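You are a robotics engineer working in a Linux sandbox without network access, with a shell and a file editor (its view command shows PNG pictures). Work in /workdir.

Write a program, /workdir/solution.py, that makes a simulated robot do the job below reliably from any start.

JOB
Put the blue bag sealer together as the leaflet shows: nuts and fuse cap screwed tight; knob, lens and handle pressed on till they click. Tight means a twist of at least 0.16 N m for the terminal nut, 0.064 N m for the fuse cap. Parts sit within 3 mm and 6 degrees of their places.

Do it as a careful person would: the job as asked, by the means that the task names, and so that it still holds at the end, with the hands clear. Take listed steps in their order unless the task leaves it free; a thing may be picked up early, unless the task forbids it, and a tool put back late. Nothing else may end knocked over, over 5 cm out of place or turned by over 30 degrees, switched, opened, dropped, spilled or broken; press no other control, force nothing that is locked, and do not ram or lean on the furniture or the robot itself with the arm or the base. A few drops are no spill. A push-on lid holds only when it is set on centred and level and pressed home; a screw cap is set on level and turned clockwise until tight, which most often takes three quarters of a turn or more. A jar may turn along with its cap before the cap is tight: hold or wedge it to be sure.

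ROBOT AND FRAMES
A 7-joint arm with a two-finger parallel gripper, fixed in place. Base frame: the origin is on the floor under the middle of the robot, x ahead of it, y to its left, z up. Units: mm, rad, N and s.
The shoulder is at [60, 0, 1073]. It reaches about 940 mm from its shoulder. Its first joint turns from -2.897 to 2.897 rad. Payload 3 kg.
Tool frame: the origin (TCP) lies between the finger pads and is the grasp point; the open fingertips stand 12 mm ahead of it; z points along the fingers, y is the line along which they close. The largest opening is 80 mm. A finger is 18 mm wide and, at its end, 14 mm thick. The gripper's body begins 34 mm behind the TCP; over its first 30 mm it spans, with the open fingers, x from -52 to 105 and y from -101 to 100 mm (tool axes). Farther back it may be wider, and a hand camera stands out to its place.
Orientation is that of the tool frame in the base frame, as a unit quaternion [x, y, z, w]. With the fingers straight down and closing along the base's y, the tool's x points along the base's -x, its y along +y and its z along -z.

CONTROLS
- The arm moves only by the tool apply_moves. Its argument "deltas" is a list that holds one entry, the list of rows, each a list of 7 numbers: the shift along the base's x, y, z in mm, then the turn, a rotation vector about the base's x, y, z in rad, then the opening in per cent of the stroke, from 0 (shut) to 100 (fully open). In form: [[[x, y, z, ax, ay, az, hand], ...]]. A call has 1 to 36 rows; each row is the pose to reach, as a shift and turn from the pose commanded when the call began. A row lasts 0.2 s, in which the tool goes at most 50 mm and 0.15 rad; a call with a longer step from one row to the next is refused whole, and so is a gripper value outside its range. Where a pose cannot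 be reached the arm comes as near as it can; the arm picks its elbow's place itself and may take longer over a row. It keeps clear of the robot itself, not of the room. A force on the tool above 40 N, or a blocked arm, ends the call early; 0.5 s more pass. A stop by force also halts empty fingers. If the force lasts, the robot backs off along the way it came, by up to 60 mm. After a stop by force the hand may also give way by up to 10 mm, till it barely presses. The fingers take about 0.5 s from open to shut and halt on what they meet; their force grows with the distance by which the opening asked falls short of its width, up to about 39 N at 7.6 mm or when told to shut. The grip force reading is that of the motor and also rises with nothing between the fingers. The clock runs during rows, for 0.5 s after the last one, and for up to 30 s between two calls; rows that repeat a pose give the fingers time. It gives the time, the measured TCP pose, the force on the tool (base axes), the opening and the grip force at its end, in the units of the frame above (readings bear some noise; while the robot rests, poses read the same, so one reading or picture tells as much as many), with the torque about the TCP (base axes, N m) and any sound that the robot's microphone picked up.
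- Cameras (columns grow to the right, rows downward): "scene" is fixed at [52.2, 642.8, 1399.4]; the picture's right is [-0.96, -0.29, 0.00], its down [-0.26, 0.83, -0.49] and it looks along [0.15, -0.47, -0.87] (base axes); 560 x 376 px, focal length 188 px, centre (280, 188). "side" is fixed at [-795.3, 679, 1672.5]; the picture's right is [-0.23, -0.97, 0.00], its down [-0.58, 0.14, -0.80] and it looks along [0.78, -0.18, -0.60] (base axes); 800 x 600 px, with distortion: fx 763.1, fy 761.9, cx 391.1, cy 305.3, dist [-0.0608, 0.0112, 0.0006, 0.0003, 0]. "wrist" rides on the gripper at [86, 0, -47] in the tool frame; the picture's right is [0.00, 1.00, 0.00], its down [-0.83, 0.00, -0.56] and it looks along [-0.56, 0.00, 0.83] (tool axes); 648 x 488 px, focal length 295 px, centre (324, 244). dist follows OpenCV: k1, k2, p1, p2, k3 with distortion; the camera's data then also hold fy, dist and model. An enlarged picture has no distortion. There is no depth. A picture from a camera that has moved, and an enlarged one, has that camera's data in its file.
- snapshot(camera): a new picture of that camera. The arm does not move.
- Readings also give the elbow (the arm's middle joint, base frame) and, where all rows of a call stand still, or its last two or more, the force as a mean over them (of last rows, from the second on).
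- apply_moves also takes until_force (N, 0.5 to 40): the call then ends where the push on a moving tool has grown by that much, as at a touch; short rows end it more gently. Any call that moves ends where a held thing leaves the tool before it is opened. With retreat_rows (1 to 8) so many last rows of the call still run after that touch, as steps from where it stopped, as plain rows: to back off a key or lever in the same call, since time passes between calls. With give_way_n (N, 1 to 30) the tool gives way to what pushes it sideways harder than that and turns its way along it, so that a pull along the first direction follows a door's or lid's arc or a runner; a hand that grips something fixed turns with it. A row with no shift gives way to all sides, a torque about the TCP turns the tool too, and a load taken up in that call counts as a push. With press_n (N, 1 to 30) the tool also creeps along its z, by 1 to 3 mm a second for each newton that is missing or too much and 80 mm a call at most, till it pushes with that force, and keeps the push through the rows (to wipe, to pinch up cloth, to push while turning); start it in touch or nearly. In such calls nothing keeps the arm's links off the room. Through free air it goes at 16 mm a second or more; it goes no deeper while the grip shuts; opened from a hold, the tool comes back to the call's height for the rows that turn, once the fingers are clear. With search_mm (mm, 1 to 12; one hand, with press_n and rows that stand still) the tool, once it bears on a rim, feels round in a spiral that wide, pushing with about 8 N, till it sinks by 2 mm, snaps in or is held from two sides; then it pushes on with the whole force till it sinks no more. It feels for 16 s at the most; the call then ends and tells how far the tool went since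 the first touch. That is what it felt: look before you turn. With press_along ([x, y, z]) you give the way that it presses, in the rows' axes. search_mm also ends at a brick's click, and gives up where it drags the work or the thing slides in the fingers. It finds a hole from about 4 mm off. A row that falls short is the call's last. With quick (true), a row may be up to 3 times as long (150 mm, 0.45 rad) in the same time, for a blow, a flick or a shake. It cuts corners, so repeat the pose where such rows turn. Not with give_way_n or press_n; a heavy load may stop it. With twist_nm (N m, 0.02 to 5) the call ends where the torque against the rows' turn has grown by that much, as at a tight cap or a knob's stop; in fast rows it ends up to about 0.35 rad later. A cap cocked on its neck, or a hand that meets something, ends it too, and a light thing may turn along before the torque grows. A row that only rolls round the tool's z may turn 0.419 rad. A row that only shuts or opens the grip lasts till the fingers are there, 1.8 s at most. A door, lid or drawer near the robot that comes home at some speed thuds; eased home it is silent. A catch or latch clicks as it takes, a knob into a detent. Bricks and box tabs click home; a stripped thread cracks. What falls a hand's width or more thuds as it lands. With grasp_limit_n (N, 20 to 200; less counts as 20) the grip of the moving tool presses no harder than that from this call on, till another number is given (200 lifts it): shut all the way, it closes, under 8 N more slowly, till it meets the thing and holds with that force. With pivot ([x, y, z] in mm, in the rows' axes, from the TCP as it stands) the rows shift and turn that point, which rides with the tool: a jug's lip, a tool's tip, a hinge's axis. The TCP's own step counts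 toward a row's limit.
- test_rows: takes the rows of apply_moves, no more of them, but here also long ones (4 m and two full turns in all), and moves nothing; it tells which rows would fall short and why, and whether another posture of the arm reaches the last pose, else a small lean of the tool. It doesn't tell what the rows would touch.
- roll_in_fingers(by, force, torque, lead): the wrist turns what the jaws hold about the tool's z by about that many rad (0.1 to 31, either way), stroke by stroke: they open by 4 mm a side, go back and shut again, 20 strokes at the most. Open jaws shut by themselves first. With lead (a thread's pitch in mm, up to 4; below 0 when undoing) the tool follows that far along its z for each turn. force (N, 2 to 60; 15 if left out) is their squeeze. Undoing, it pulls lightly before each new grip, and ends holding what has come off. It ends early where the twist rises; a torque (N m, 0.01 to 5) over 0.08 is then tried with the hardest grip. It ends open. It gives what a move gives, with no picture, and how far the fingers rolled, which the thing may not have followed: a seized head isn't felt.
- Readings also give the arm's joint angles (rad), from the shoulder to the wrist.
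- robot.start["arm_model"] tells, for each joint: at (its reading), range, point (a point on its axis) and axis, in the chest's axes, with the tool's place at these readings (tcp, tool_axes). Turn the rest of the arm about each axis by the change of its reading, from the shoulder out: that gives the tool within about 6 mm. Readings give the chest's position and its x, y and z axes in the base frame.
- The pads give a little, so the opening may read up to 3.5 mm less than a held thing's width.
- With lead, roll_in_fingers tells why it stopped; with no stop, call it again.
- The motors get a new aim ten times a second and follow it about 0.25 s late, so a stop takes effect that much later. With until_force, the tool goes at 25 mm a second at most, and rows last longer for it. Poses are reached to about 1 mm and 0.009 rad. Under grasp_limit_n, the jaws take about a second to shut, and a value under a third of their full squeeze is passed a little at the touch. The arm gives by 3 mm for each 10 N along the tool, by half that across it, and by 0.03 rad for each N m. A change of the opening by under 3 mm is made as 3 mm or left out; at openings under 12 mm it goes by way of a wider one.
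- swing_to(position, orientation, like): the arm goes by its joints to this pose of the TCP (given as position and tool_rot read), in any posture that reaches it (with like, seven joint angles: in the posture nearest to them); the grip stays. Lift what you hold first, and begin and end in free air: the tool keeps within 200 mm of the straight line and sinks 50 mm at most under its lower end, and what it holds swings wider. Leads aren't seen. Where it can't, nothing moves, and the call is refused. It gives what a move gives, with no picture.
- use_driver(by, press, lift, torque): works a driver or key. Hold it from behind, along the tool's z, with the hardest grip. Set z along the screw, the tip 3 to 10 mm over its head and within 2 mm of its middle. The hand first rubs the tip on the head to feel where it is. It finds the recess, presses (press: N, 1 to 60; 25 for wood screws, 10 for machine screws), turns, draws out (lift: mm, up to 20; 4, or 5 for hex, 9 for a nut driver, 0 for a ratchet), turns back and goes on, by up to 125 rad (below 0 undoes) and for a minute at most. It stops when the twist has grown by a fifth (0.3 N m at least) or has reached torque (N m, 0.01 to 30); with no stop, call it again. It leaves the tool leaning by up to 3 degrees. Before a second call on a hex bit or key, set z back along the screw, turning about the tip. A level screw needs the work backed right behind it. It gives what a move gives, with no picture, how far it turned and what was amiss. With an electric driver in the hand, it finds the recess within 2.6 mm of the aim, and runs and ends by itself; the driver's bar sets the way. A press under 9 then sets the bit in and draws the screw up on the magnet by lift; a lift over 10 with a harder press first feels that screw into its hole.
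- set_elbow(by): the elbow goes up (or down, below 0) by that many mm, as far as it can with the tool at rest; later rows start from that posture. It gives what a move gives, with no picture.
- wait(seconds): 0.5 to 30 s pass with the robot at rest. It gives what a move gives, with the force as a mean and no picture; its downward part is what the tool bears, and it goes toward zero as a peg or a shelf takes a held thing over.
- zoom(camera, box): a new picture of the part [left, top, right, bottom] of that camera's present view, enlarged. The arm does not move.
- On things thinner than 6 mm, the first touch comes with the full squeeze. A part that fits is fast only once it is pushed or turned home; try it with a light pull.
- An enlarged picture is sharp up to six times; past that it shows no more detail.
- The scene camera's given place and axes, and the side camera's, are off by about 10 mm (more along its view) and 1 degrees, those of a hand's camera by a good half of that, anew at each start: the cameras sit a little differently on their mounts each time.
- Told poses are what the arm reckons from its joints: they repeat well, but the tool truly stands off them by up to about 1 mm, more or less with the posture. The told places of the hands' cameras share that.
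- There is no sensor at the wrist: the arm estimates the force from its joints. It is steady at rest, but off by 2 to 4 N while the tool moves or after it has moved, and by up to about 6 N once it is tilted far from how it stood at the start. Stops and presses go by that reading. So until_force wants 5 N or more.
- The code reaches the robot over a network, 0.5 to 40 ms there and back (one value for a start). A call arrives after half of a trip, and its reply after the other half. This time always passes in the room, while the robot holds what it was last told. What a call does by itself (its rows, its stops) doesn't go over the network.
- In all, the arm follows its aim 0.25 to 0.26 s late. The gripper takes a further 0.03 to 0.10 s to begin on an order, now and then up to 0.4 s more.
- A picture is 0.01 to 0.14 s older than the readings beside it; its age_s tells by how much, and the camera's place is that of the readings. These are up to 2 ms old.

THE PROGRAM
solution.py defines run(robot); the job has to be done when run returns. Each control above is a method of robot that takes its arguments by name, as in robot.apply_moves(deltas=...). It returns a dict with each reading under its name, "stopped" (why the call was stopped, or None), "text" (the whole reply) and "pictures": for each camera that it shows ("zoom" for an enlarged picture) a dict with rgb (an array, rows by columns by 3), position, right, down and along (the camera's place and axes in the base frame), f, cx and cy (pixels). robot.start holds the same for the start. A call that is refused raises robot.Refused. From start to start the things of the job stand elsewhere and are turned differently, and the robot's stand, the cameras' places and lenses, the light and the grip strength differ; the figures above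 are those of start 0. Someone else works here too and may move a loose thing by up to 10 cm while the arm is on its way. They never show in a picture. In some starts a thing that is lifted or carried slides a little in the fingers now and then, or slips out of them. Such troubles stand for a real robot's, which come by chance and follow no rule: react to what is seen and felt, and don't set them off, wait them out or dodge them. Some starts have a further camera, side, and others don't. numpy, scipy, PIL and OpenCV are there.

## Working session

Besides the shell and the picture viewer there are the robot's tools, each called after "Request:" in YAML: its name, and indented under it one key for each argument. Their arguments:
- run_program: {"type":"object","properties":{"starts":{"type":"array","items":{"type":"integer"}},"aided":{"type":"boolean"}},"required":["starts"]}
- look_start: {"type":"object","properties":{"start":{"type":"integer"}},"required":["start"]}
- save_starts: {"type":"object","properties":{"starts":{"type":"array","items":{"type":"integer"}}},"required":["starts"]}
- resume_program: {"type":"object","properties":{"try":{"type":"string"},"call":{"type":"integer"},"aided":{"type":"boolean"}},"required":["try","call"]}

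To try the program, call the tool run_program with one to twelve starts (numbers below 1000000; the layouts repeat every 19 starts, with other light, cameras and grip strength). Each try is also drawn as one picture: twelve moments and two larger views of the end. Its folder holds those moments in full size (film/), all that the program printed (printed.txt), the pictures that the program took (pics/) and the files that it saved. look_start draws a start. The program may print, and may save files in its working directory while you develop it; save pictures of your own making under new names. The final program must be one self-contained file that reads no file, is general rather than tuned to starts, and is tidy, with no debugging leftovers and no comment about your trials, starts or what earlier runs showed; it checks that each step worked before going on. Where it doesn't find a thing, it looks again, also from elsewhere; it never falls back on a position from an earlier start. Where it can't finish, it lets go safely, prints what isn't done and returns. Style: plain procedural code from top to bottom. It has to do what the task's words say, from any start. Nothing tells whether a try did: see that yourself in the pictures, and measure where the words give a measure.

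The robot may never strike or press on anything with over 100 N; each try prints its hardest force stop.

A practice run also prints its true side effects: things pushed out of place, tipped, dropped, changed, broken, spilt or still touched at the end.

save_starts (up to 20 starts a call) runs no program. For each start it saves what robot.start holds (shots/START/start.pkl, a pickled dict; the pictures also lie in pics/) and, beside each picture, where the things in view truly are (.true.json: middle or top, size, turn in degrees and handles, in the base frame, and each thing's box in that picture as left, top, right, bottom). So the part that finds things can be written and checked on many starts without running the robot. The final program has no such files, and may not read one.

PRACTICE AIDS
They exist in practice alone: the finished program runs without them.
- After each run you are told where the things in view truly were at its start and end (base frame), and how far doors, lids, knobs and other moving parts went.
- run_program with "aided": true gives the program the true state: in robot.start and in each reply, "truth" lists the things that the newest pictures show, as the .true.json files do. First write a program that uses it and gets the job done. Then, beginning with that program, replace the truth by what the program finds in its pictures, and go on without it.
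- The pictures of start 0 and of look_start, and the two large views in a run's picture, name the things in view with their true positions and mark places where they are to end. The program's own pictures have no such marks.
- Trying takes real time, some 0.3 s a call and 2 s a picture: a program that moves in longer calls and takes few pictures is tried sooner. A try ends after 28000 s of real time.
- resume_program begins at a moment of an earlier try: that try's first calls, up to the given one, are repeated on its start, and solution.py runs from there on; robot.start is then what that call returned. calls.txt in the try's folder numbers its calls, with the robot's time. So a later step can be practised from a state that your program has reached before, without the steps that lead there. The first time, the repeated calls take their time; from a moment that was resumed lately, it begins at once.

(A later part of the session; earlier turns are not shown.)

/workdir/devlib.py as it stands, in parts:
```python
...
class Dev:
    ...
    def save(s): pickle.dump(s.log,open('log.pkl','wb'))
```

```bash
cd /workdir && ls runs/047_start189/pics | grep wrist.png | tr '\n' ' ' | head -c 3000; echo; sed -n 30,45p runs/047_start189/calls.txt | cut -c1-260; echo; sed -n 500,512p runs/047_start189/calls.txt | cut -c1-260; echo;  ls runs/047_start188/pics | grep wrist.png | tr '\n' ' ' | head -c 3500
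```

```text
000_wrist.png 002_wrist.png 004_wrist.png 007_wrist.png 009_wrist.png 011_wrist.png 014_wrist.png 016_wrist.png 019_wrist.png 021_wrist.png 023_wrist.png 026_wrist.png 028_wrist.png 034_wrist.png 040_wrist.png 043_wrist.png 045_wrist.png 048_wrist.png 050_wrist.png 052_wrist.png 055_wrist.png 057_wrist.png 063_wrist.png 072_wrist.png 074_wrist.png 076_wrist.png 078_wrist.png 081_wrist.png 083_wrist.png 089_wrist.png 092_wrist.png 094_wrist.png 099_wrist.png 108_wrist.png 110_wrist.png 112_wrist.png 114_wrist.png 116_wrist.png 119_wrist.png 124_wrist.png 127_wrist.png 129_wrist.png 134_wrist.png 141_wrist.png 144_wrist.png 147_wrist.png 151_wrist.png 156_wrist.png 161_wrist.png 176_wrist.png 193_wrist.png 196_wrist.png 198_wrist.png 203_wrist.png 208_wrist.png 210_wrist.png 213_wrist.png 217_wrist.png 223_wrist.png 229_wrist.png 233_wrist.png 248_wrist.png 265_wrist.png 267_wrist.png 269_wrist.png 274_wrist.png 282_wrist.png 284_wrist.png 286_wrist.png 288_wrist.png 293_wrist.png 295_wrist.png 297_wrist.png 302_wrist.png 311_wrist.png 313_wrist.png 315_wrist.png 317_wrist.png 319_wrist.png 321_wrist.png 327_wrist.png 329_wrist.png 331_wrist.png 337_wrist.png 344_wrist.png 346_wrist.png 348_wrist.png 354_wrist.png 356_wrist.png 358_wrist.png 363_wrist.png 370_wrist.png 372_wrist.png 374_wrist.png 379_wrist.png 381_wrist.png 383_wrist.png 388_wrist.png 393_wrist.png 395_wrist.png 399_wrist.png 403_wrist.png 417_wrist.png 434_wrist.png 436_wrist.png 438_wrist.png 443_wrist.png 448_wrist.png 450_wrist.png 453_wrist.png 460_wrist.png 462_wrist.png 468_wrist.png 473_wrist.png 475_wrist.png 477_wrist.png 480_wrist.png 495_wrist.png 497_wrist.png 503_wrist.png 508_wrist.png 510_wrist.png 512_wrist.png 514_wrist.png 516_wrist.png 518_wrist.png 521_wrist.png 523_wrist.png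 528_wrist.png 536_wrist.png 538_wrist.png 543_wrist.png 546_wrist.png 548_wrist.png 550_wrist.png 552_wrist.png 554_wrist.png 557_wrist.png 563_wrist.png 565_wrist.png 567_wrist.png 572_wrist.png 579_wrist.png 581_wrist.png 583_wrist.png 585_wrist.png 590_wrist.png 592_wrist.png 594_wrist.png 599_wrist.png 603_wrist.png 605_wrist.png 609_wrist.png 621_wrist.png 
30 74.7 s apply_moves
31 76.8 s apply_moves
32 78.2 s apply_moves
33 80.5 s apply_moves
34 80.5 s snapshot
35 82.9 s apply_moves
36 82.9 s snapshot
37 85.5 s apply_moves
38 85.5 s snapshot
39 97.5 s apply_moves
40 97.6 s snapshot
41 99.9 s apply_moves
42 100.0 s snapshot
43 102.5 s apply_moves
44 102.5 s snapshot
45 115.1 s apply_moves

500 1323.0 s apply_moves
501 1323.0 s snapshot
502 1326.1 s apply_moves
503 1328.4 s apply_moves
504 1328.4 s snapshot
505 1332.7 s apply_moves
506 1332.8 s snapshot
507 1334.0 s apply_moves
508 1334.0 s snapshot
509 1335.2 s apply_moves
510 1335.3 s snapshot
511 1336.6 s apply_moves
512 1336.6 s snapshot

000_wrist.png 002_wrist.png 004_wrist.png 007_wrist.png 009_wrist.png 011_wrist.png 014_wrist.png 017_wrist.png 019_wrist.png 022_wrist.png 024_wrist.png 027_wrist.png 029_wrist.png 035_wrist.png 045_wrist.png 047_wrist.png 049_wrist.png 052_wrist.png 055_wrist.png 062_wrist.png 065_wrist.png 067_wrist.png 073_wrist.png 082_wrist.png 084_wrist.png 086_wrist.png 090_wrist.png 096_wrist.png 098_wrist.png 100_wrist.png 106_wrist.png 114_wrist.png 117_wrist.png 119_wrist.png 121_wrist.png 124_wrist.png 128_wrist.png 133_wrist.png 138_wrist.png 154_wrist.png 171_wrist.png 173_wrist.png 175_wrist.png 180_wrist.png 185_wrist.png 187_wrist.png 190_wrist.png 194_wrist.png 199_wrist.png 204_wrist.png 219_wrist.png 235_wrist.png 238_wrist.png 240_wrist.png 245_wrist.png 252_wrist.png 254_wrist.png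 256_wrist.png 258_wrist.png 260_wrist.png 262_wrist.png 268_wrist.png 270_wrist.png 272_wrist.png 277_wrist.png 285_wrist.png 288_wrist.png 291_wrist.png 293_wrist.png 295_wrist.png 297_wrist.png 299_wrist.png 305_wrist.png 307_wrist.png 309_wrist.png 314_wrist.png 321_wrist.png 323_wrist.png 325_wrist.png 327_wrist.png 329_wrist.png 331_wrist.png 337_wrist.png 339_wrist.png 341_wrist.png 346_wrist.png 353_wrist.png 355_wrist.png 357_wrist.png 362_wrist.png 364_wrist.png 366_wrist.png 368_wrist.png 370_wrist.png 372_wrist.png 375_wrist.png 377_wrist.png 379_wrist.png 381_wrist.png 383_wrist.png 385_wrist.png 387_wrist.png 389_wrist.png 395_wrist.png 406_wrist.png 408_wrist.png 410_wrist.png 412_wrist.png 414_wrist.png 417_wrist.png 419_wrist.png 421_wrist.png 426_wrist.png 435_wrist.png 437_wrist.png 442_wrist.png 449_wrist.png 451_wrist.png 454_wrist.png 458_wrist.png 472_wrist.png 489_wrist.png 491_wrist.png 493_wrist.png 498_wrist.png 503_wrist.png 505_wrist.png 507_wrist.png 510_wrist.png 512_wrist.png 515_wrist.png 517_wrist.png 519_wrist.png 521_wrist.png 524_wrist.png 526_wrist.png 529_wrist.png 538_wrist.png 540_wrist.png 546_wrist.png 556_wrist.png 558_wrist.png 563_wrist.png 567_wrist.png 569_wrist.png 572_wrist.png 580_wrist.png 582_wrist.png 587_wrist.png 590_wrist.png 592_wrist.png 594_wrist.png 596_wrist.png 598_wrist.png 601_wrist.png 606_wrist.png 608_wrist.png 610_wrist.png 615_wrist.png 623_wrist.png 625_wrist.png 627_wrist.png 632_wrist.png 634_wrist.png 636_wrist.png 641_wrist.png 645_wrist.png 647_wrist.png 649_wrist.png 651_wrist.png 663_wrist.png 671_wrist.png 678_wrist.png 
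```

```bash
cd /workdir && cat > /tmp/mont.py <<'EOF'
import sys
from PIL import Image, ImageDraw
def mont(run, ns, out):
    W,H=486,366
    cols=3
    rows=(len(ns)+cols-1)//cols
    im=Image.new('RGB',(W*cols,H*rows))
    for i,n in enumerate(ns):
        p=Image.open(f'runs/{run}/pics/{n:03d}_wrist.png').convert('RGB').resize((W,H))
        ImageDraw.Draw(p).text((5,5),str(n),fill=(255,0,0))
        im.paste(p,((i%cols)*W,(i//cols)*H))
    im.save(out)
mont('047_start189',[28,34,40,55,57,63,497,503,508],'/tmp/m189.png')
mont('047_start188',[362,364,379,389,395,406,421,426,435],'/tmp/m188.png')
EOF
./py /tmp/mont.py
```

```text
(no output)
```

View /tmp/m189.png

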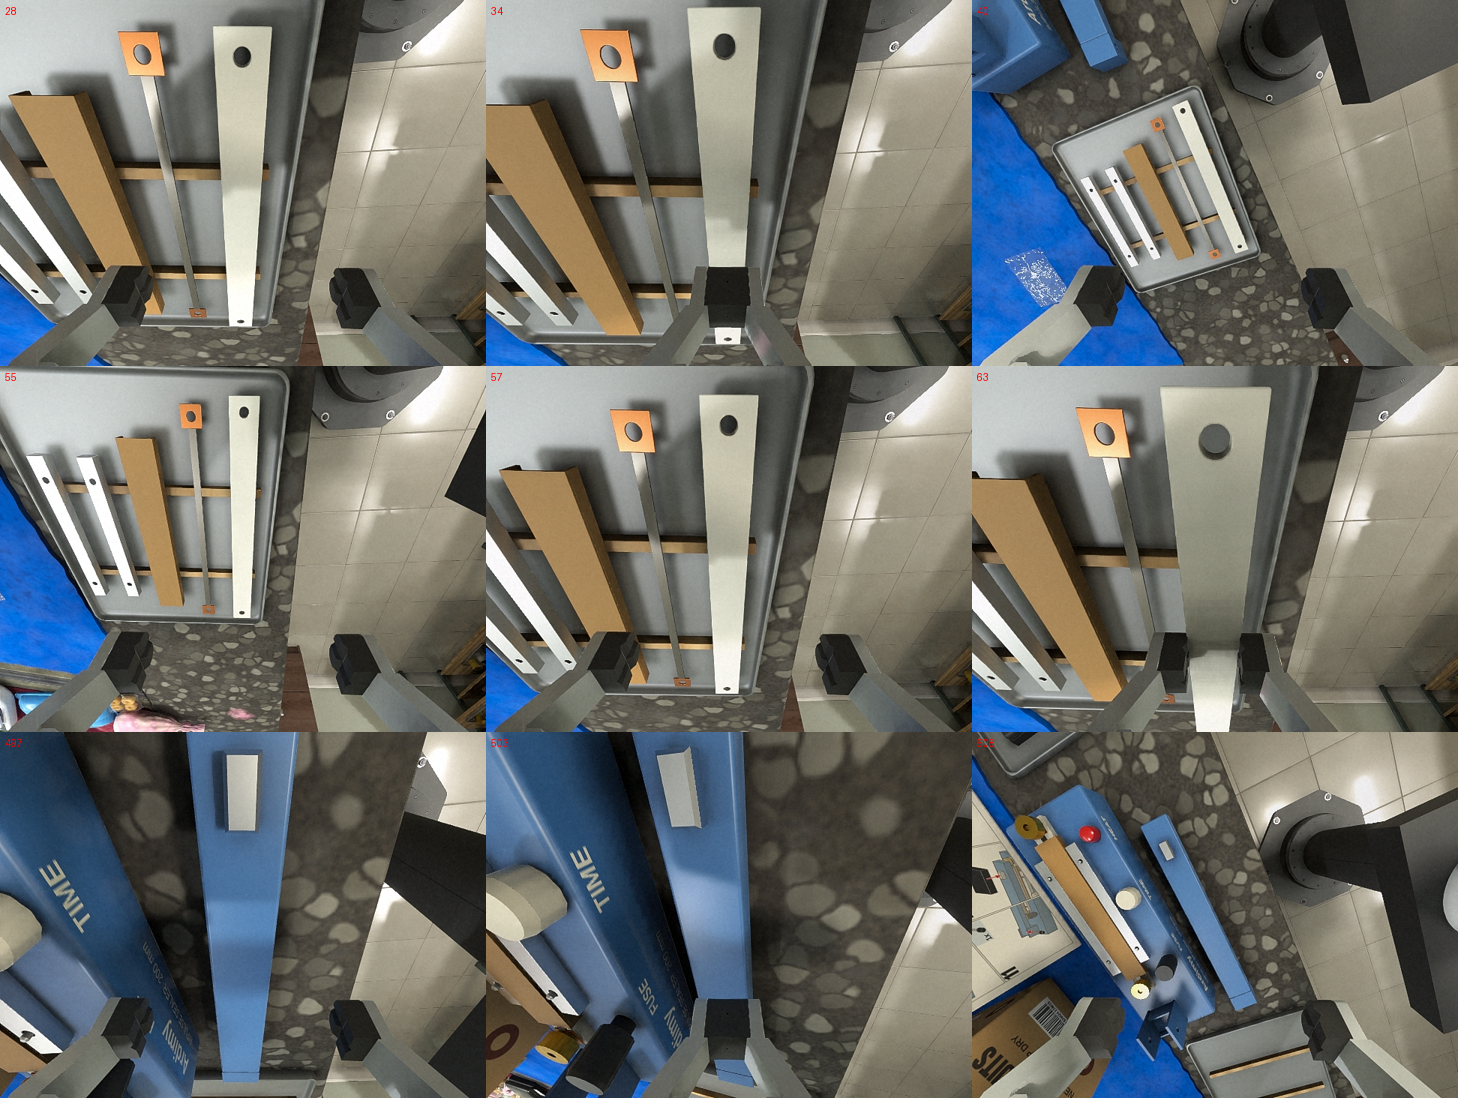

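View /tmp/m188.png

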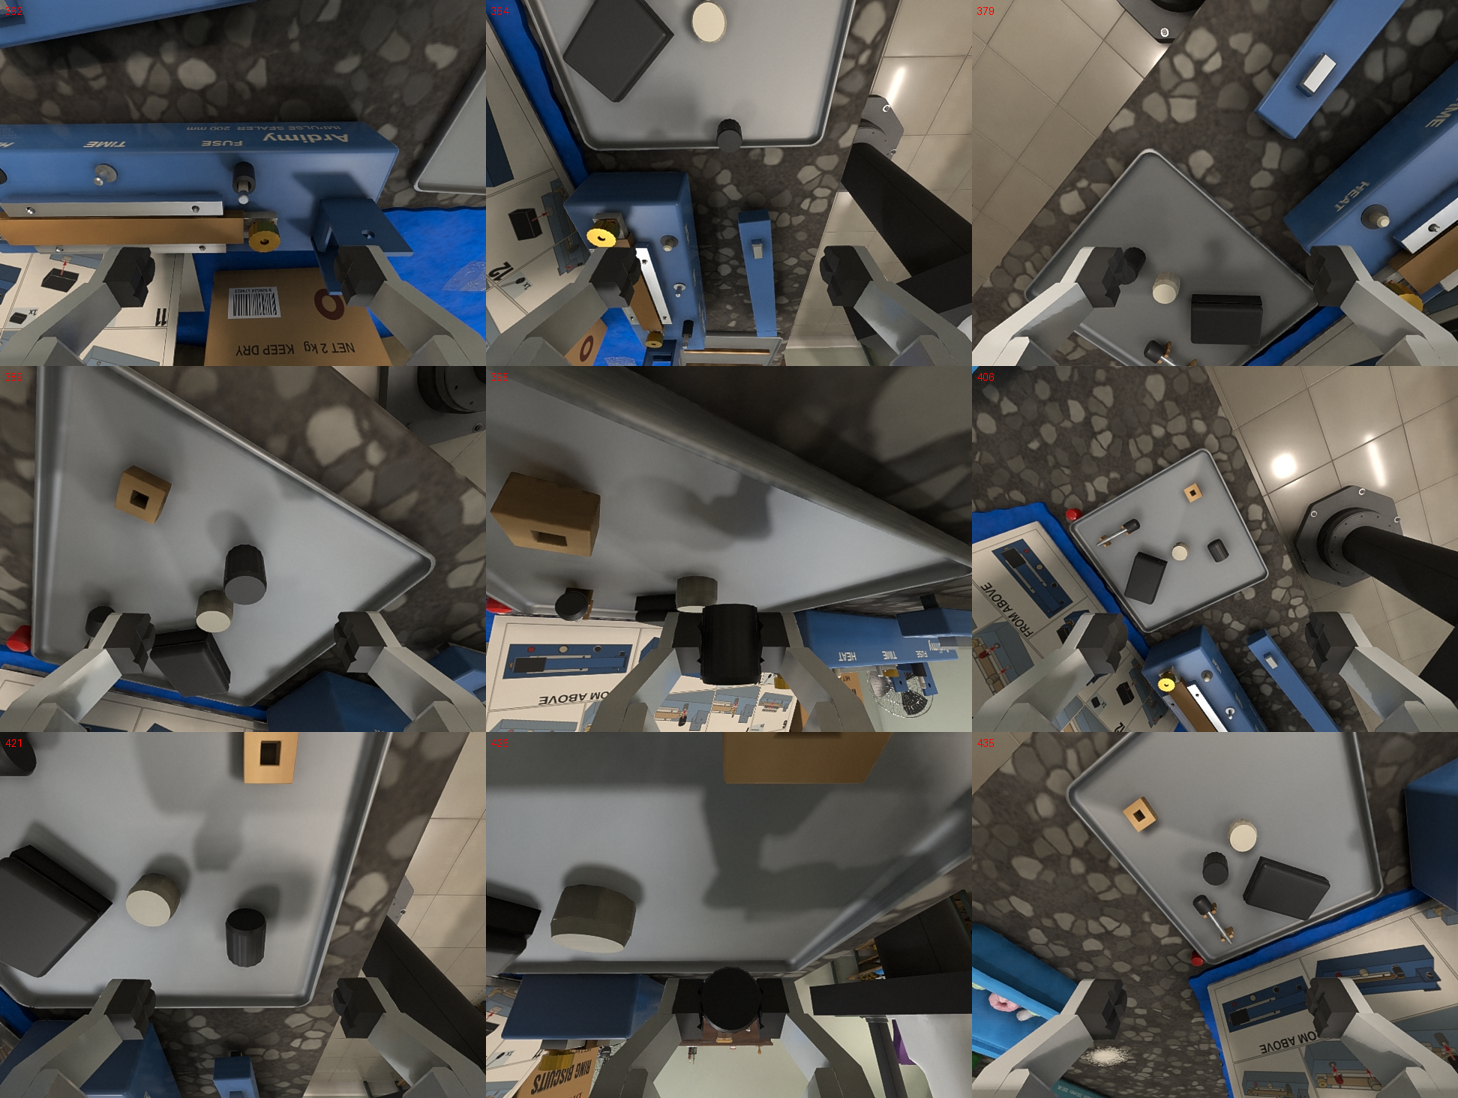

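```bash
cd /workdir && cat /tmp/seq.py | head -30; for n in 182 183 184 185 186 187 188 189 190 191 192 193; do echo -n "$n: "; tail -1 runs/047_start$n/calls.txt | tr '\n' ' '; ls runs/047_start$n/pics | grep -c wrist.png; done; ./py /tmp/seq.py 191 | cut -c1-6000; echo; ./py /tmp/seq.py 192 | cut -c1-6000
```

```text
import json,glob,sys,numpy as np,os
exec(open('/workdir/solution.py').read())
C={182:(388,399,-41),183:(483,497,-48),184:(417,418,-43),185:(499,491,-46),186:(393,467,-51),187:(736,37,-91),188:(529,317,-46),189:(528,-160,-89),190:(415,491,-47),191:(519,445,-45),192:(486,357,-44),193:(489,492,-46)}
for s in map(int,sys.argv[1:]):
    F=level_pose((*C[s][:2],702),np.radians(C[s][2])); out=[]
    fs=sorted(glob.glob('runs/047_start%d/pics/*_wrist.json'%s)); M=None
    for f in fs:
        J=json.load(open(f)); T=told_camera(J); p=apply(inverse(F)@T,inverse(pose((85.7,0,-47.7))@np.array([[0,-.827,-.562,0],[1,0,0,0],[0,-.562,.827,0],[0,0,0,1]]))[:3,3])
        out.append('%s:%d,%d,%d'%(os.path.basename(f)[:3],*p))
    print(s,' '.join(out))
182: 511 1217.8 s apply_moves 136
183: 522 1296.2 s apply_moves 133
184: 524 1258.4 s apply_moves 138
185: 512 1262.5 s apply_moves 134
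186: 531 1280.8 s apply_moves 143
187: 525 1241.5 s apply_moves 143
188: 632 1511.6 s apply_moves 173
189: 578 1447.7 s apply_moves 154
190: 559 2311.2 s apply_moves 146
191: 547 1280.4 s apply_moves 150
192: 562 1343.4 s apply_moves 143
193: 527 1244.2 s apply_moves 144
191 000:90,-140,327 002:64,-267,340 004:188,-315,340 007:340,-95,192 009:329,-110,203 011:122,36,249 014:34,-114,208 016:-19,-154,195 019:-117,7,249 021:-342,-86,209 023:-318,-113,207 026:-309,-154,163 028:-309,-154,72 034:-309,-154,57 042:65,12,123 045:64,12,100 047:63,11,101 049:65,11,100 051:64,11,100 054:65,12,76 060:64,12,164 063:-306,-112,154 065:-305,-112,64 071:-306,-113,49 079:64,11,116 081:65,12,92 083:65,11,93 085:65,11,94 088:64,11,82 094:64,11,167 096:378,-104,152 098:378,-104,63 101:413,-120,258 103:398,-189,246 105:362,-122,260 108:325,-71,133 110:333,-93,132 112:337,-69,132 115:327,-76,155 117:328,-76,63 122:327,-75,48 129:-74,11,112 132:-75,13,99 134:-74,11,98 137:-74,11,90 141:-75,10,88 146:-75,10,87 151:-75,10,86 166:-75,9,85 183:-75,10,135 186:333,-144,154 188:332,-143,63 193:332,-144,39 198:143,11,105 200:144,11,98 204:144,12,90 208:145,12,88 213:144,12,87 218:144,12,84 233:144,11,85 249:144,10,135 252:-302,-68,156 254:-303,-68,67 259:-303,-68,48 265:64,11,118 267:64,10,83 269:64,10,84 271:64,11,84 273:63,11,73 279:65,11,161 281:-297,15,163 283:-297,15,73 288:-297,15,52 295:63,32,121 297:64,33,93 299:63,33,91 301:64,33,92 303:63,33,91 306:63,33,85 312:63,33,166 314:-300,-24,162 316:-299,-24,73 321:-300,-24,53 327:63,-9,123 329:64,-11,93 332:63,-11,84 338:64,-10,166 340:364,-135,170 342:364,-135,82 347:364,-136,58 353:-60,-38,120 355:-60,-38,114 357:-60,-38,113 360:-60,-38,92 365:-60,-37,142 367:232,-71,162 369:232,-70,71 374:232,-70,46 379:-60,-38,124 381:-59,-37,119 384:-59,-37,93 388:-59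,-38,91 402:-59,-38,90 419:-59,-38,141 421:297,-81,156 423:296,-81,64 428:297,-81,40 433:35,-38,100 435:35,-38,92 438:34,-37,87 440:35,-39,92 442:35,-37,92 445:35,-38,79 453:414,14,149 455:413,14,60 460:414,14,40 465:115,-41,97 467:114,-40,91 469:115,-41,92 472:114,-41,84 487:29,-137,166 489:30,-136,76 494:30,-137,78 501:20,-156,166 503:18,-160,76 508:19,-161,76 511:19,-59,156 513:19,9,146 515:19,10,147 517:18,10,147 519:20,9,146 524:19,9,101 529:19,10,192 531:360,-42,156 533:360,-42,65 538:360,-42,35 545:-138,-85,131 547:-138,-86,98 549:-139,-84,98 551:-138,-24,98 556:-138,-25,149 559:256,-8,157 561:255,-7,68 566:255,-8,46 570:108,9,147 572:109,10,137 574:108,9,136 576:108,9,137 578:109,10,123 589:109,10,168

192 000:156,-183,307 002:132,-224,340 004:7,-179,341 007:-319,-102,195 009:-350,-80,197 011:-126,10,236 014:-19,-141,185 016:38,-106,195 019:113,39,236 021:320,-102,191 023:340,-86,178 026:-329,-147,162 028:-328,-147,73 034:-329,-148,56 042:64,11,123 045:65,12,99 047:65,11,100 049:64,12,100 051:64,11,100 054:64,11,76 060:65,12,164 063:-325,-105,155 065:-325,-106,65 071:-325,-106,49 079:64,11,114 081:64,11,92 083:65,11,92 085:64,11,93 087:65,11,92 090:65,11,81 096:65,11,167 098:350,-142,154 100:350,-142,65 106:350,-143,43 113:-74,12,114 116:-74,12,100 119:-75,12,91 123:-74,11,90 128:-75,12,86 133:-75,11,85 149:-75,11,86 166:-75,11,135 168:340,-22,155 170:339,-22,64 175:339,-22,40 180:144,8,105 182:144,11,99 185:144,11,91 189:145,10,89 194:144,11,87 199:145,10,85 214:144,9,85 230:145,9,135 233:-321,-62,156 235:-322,-61,67 240:-322,-62,47 246:64,10,118 248:65,10,85 250:65,11,85 252:65,10,84 254:65,10,85 256:64,10,73 262:65,10,162 264:-314,21,163 266:-316,21,72 271:-315,21,53 278:65,33,123 281:65,32,92 283:65,33,84 289:66,33,166 291:-318,-18,162 293:-318,-18,73 298:-318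,-18,52 305:-231,-27,246 308:-241,-89,235 310:-267,-26,246 312:-287,-26,153 314:-277,-53,153 316:-274,-24,154 318:-285,-12,161 320:-288,7,73 326:-288,7,64 334:-3,-10,122 336:-3,-11,92 338:-3,-10,92 340:-4,-11,92 342:-4,-11,92 344:-4,-11,86 350:66,-11,167 353:65,-11,167 364:65,-11,166 366:389,-145,172 368:389,-144,81 373:389,-144,59 380:-60,-38,121 382:-60,-38,115 384:-59,-37,92 389:-60,-36,143 391:420,-146,163 393:419,-145,71 398:419,-147,50 405:-60,-37,126 407:-59,-37,120 411:-59,-36,93 415:-60,-37,91 429:-59,-36,90 446:-59,-37,141 448:342,-80,156 450:341,-80,66 455:341,-81,39 460:35,-38,99 462:35,-37,93 465:35,-38,78 472:287,-93,155 474:287,-94,64 480:286,-91,40 484:115,-37,94 486:114,-36,88 489:114,-35,75 505:30,-127,166 507:30,-128,77 512:30,-129,77 520:19,-156,166 522:18,-161,76 527:18,-161,75 530:20,-60,156 532:20,9,147 535:21,9,102 540:20,10,193 542:390,-53,158 544:390,-53,69 549:392,-50,35 557:-137,-82,131 559:-138,-82,99 561:-138,-22,99 566:-138,-22,150 568:260,0,159 570:262,1,68 575:263,0,50 580:110,9,150 582:109,8,138 585:109,8,127 605:110,10,168
```

```bash
cd /workdir && cat >> /tmp/mont.py <<'EOF'
mont('047_start188',[493,498,503,505,510,515,519,524,529],'/tmp/m188b.png')
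EOF
./py /tmp/mont.py; sed -n 385,408p runs/047_start188/calls.txt
```

```text
385 1035.6 s apply_moves
386 1035.6 s snapshot
387 1039.8 s apply_moves
388 1042.3 s apply_moves
389 1044.7 s apply_moves
390 1047.0 s apply_moves
391 1048.2 s apply_moves
392 1050.3 s apply_moves
393 1051.7 s apply_moves
394 1057.6 s apply_moves
395 1057.6 s snapshot
396 1059.5 s apply_moves
397 1059.5 s snapshot
398 1061.2 s apply_moves
399 1063.1 s apply_moves
400 1064.3 s apply_moves
401 1066.0 s apply_moves
402 1066.1 s snapshot
403 1069.3 s apply_moves
404 1071.8 s apply_moves
405 1074.4 s apply_moves
406 1076.9 s apply_moves
407 1078.3 s apply_moves
408 1078.3 s snapshot
```

View /tmp/m188b.png

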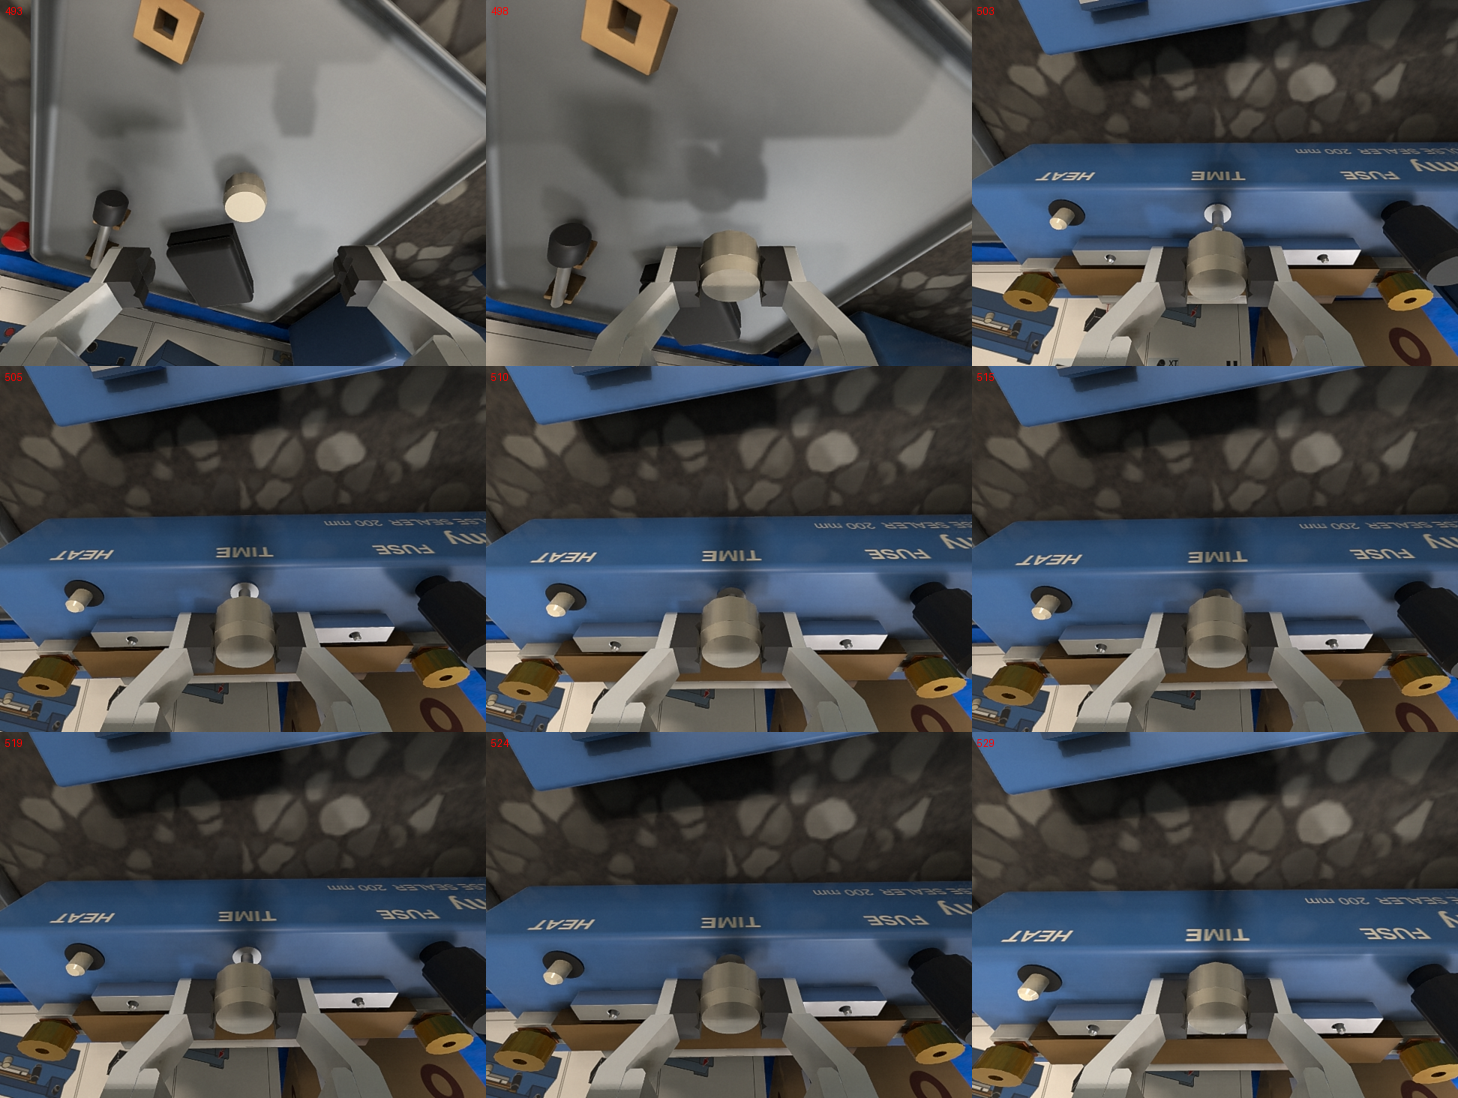

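```bash
cd /workdir && cat >> /tmp/mont.py <<'EOF'
mont('047_start191',[7,96,98,101,115,122],'/tmp/m191.png')
mont('047_start192',[293,298,305,318,320,326],'/tmp/m192.png')
EOF
./py /tmp/mont.py; for n in 182 183 184 185 186 187 190 193; do ./py /tmp/seq.py $n | tr ' ' '\n' | awk -F'[:,]' -v n=$n 'NR>11 && $4>200 {printf "%s ", $0} END{print " <- " n}'; done; cmp solution.py keep_clean_0830.txt && echo same
```

```text
023:-322,-105,209 294:-323,77,202  <- 182
023:-325,-104,201  <- 183
023:-324,-107,212  <- 184
 <- 185
023:-324,-108,209 174:282,-52,261 176:269,-116,249 178:242,-41,262  <- 186
172:231,-116,258 174:223,-188,247 176:190,-129,260  <- 187
 <- 190
023:-316,-108,214  <- 193
same
```

View /tmp/m191.png

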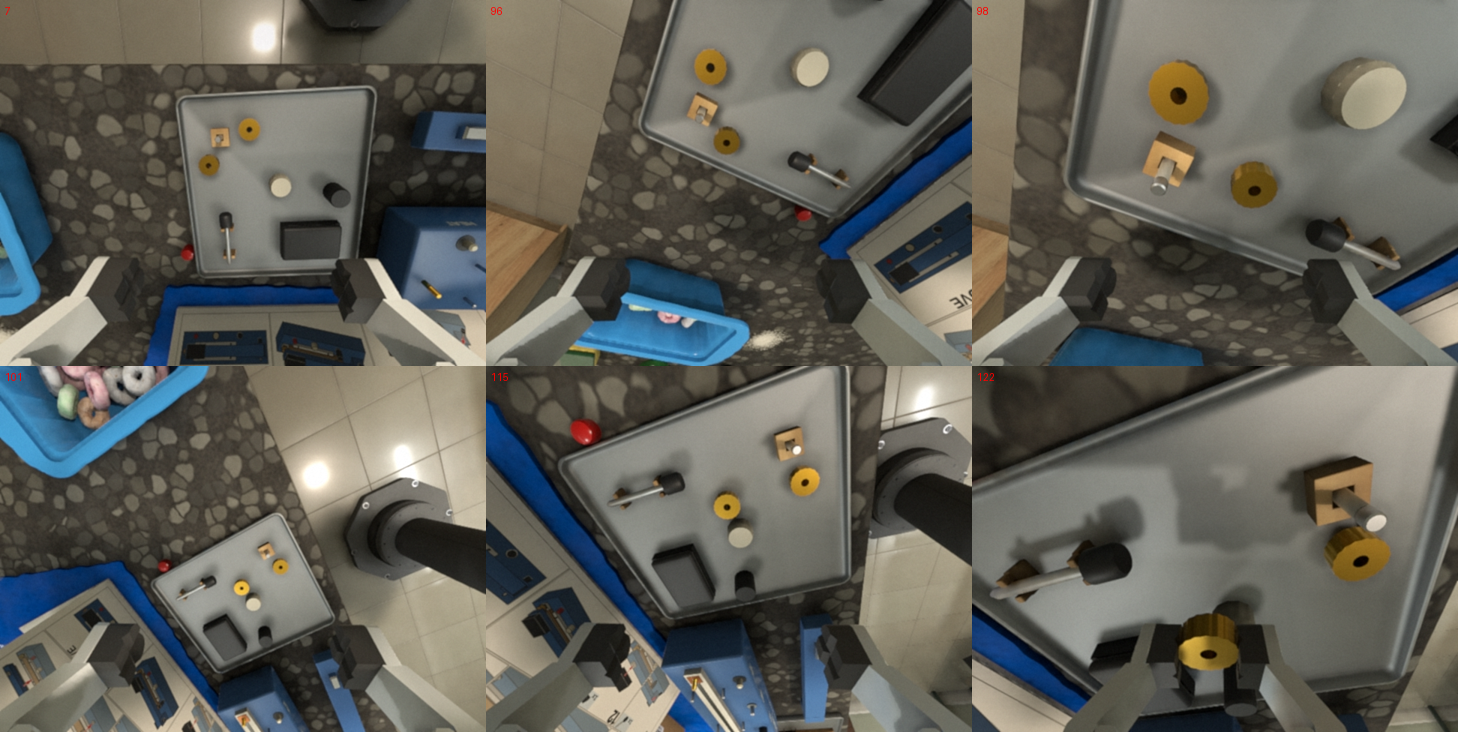

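View /tmp/m192.png

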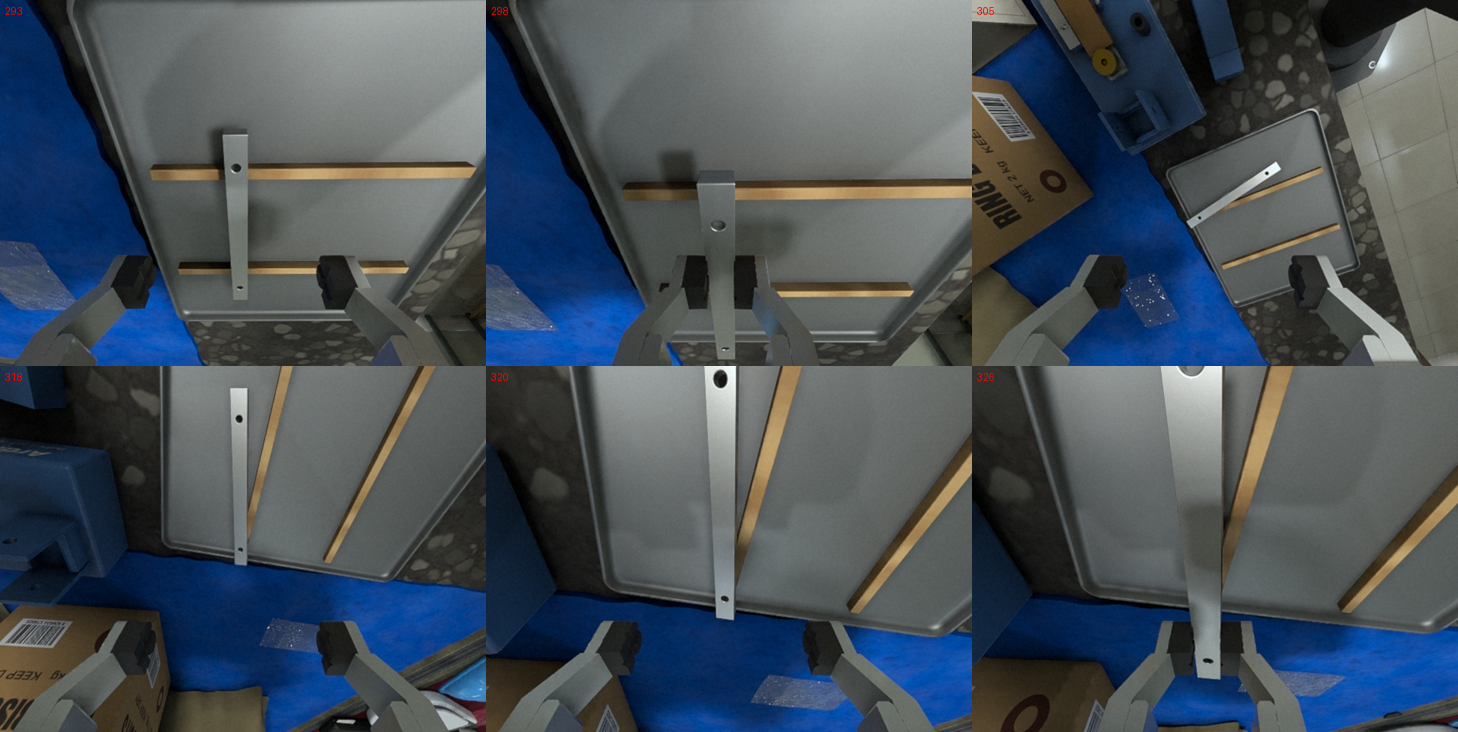

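```bash
cd /workdir && for n in 182 186 187; do ./py /tmp/seq.py $n | tr ' ' '\n' | awk -F'[:,]' -v n=$n '(n==182 && $1>=275 && $1<=315) || (n!=182 && $1>=155 && $1<=205) {printf "%s ", $0} END{print " <- " n}'; done
cat > /tmp/mont2.py <<'EOF'
import glob,os
from PIL import Image, ImageDraw
sel=[]
for s,mid in ((186,174),(187,172),(182,294)):
    ns=sorted(int(os.path.basename(f)[:3]) for f in glob.glob(f'runs/047_start{s}/pics/*_wrist.png'))
    i=ns.index(mid)
    sel+=[(s,n) for n in ns[i-3:i+1]]
W,H=405,305
im=Image.new('RGB',(W*4,H*3))
for i,(s,n) in enumerate(sel):
    p=Image.open(f'runs/047_start{s}/pics/{n:03d}_wrist.png').convert('RGB').resize((W,H))
    ImageDraw.Draw(p).text((5,5),f'{s}:{n}',fill=(255,0,0))
    im.paste(p,((i%4)*W,(i//4)*H))
im.save('/tmp/m3.png')
EOF
./py /tmp/mont2.py
```

```text
279:63,32,122 282:64,32,92 284:62,31,92 286:63,32,84 292:63,31,166 294:-323,77,202 296:-324,77,192 301:-324,76,51 309:62,-11,121 311:62,-12,92 313:63,-12,84  <- 182
186 161:-75,9,133 163:259,-35,154 165:258,-34,64 174:282,-52,261 176:269,-116,249 178:242,-41,262 181:317,-86,133 183:329,-101,134 185:341,-69,133 187:331,-86,154 189:330,-87,63 194:331,-86,39 199:143,11,105 201:144,11,98 204:144,11,90  <- 186
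187 159:-74,11,133 161:198,-109,151 163:198,-108,59 172:231,-116,258 174:223,-188,247 176:190,-129,260 178:138,-91,128 180:154,-116,128 182:161,-98,127 185:143,-103,150 187:142,-103,59 192:142,-103,38 195:145,10,104 197:145,10,98 200:145,10,89 204:144,10,90  <- 187
```

View /tmp/m3.png

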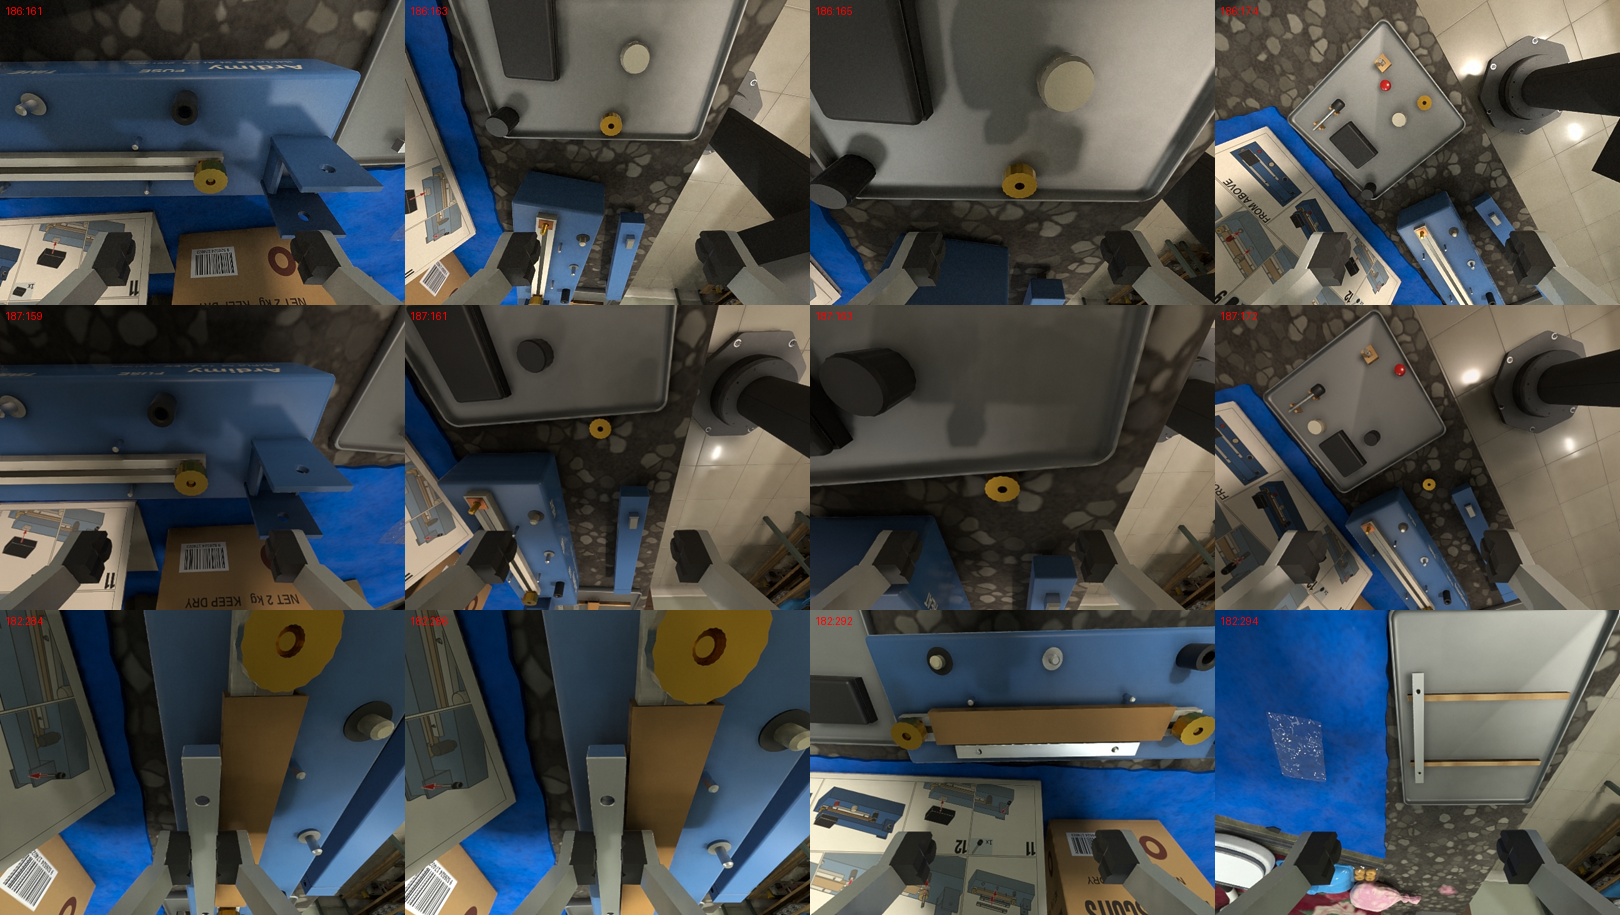

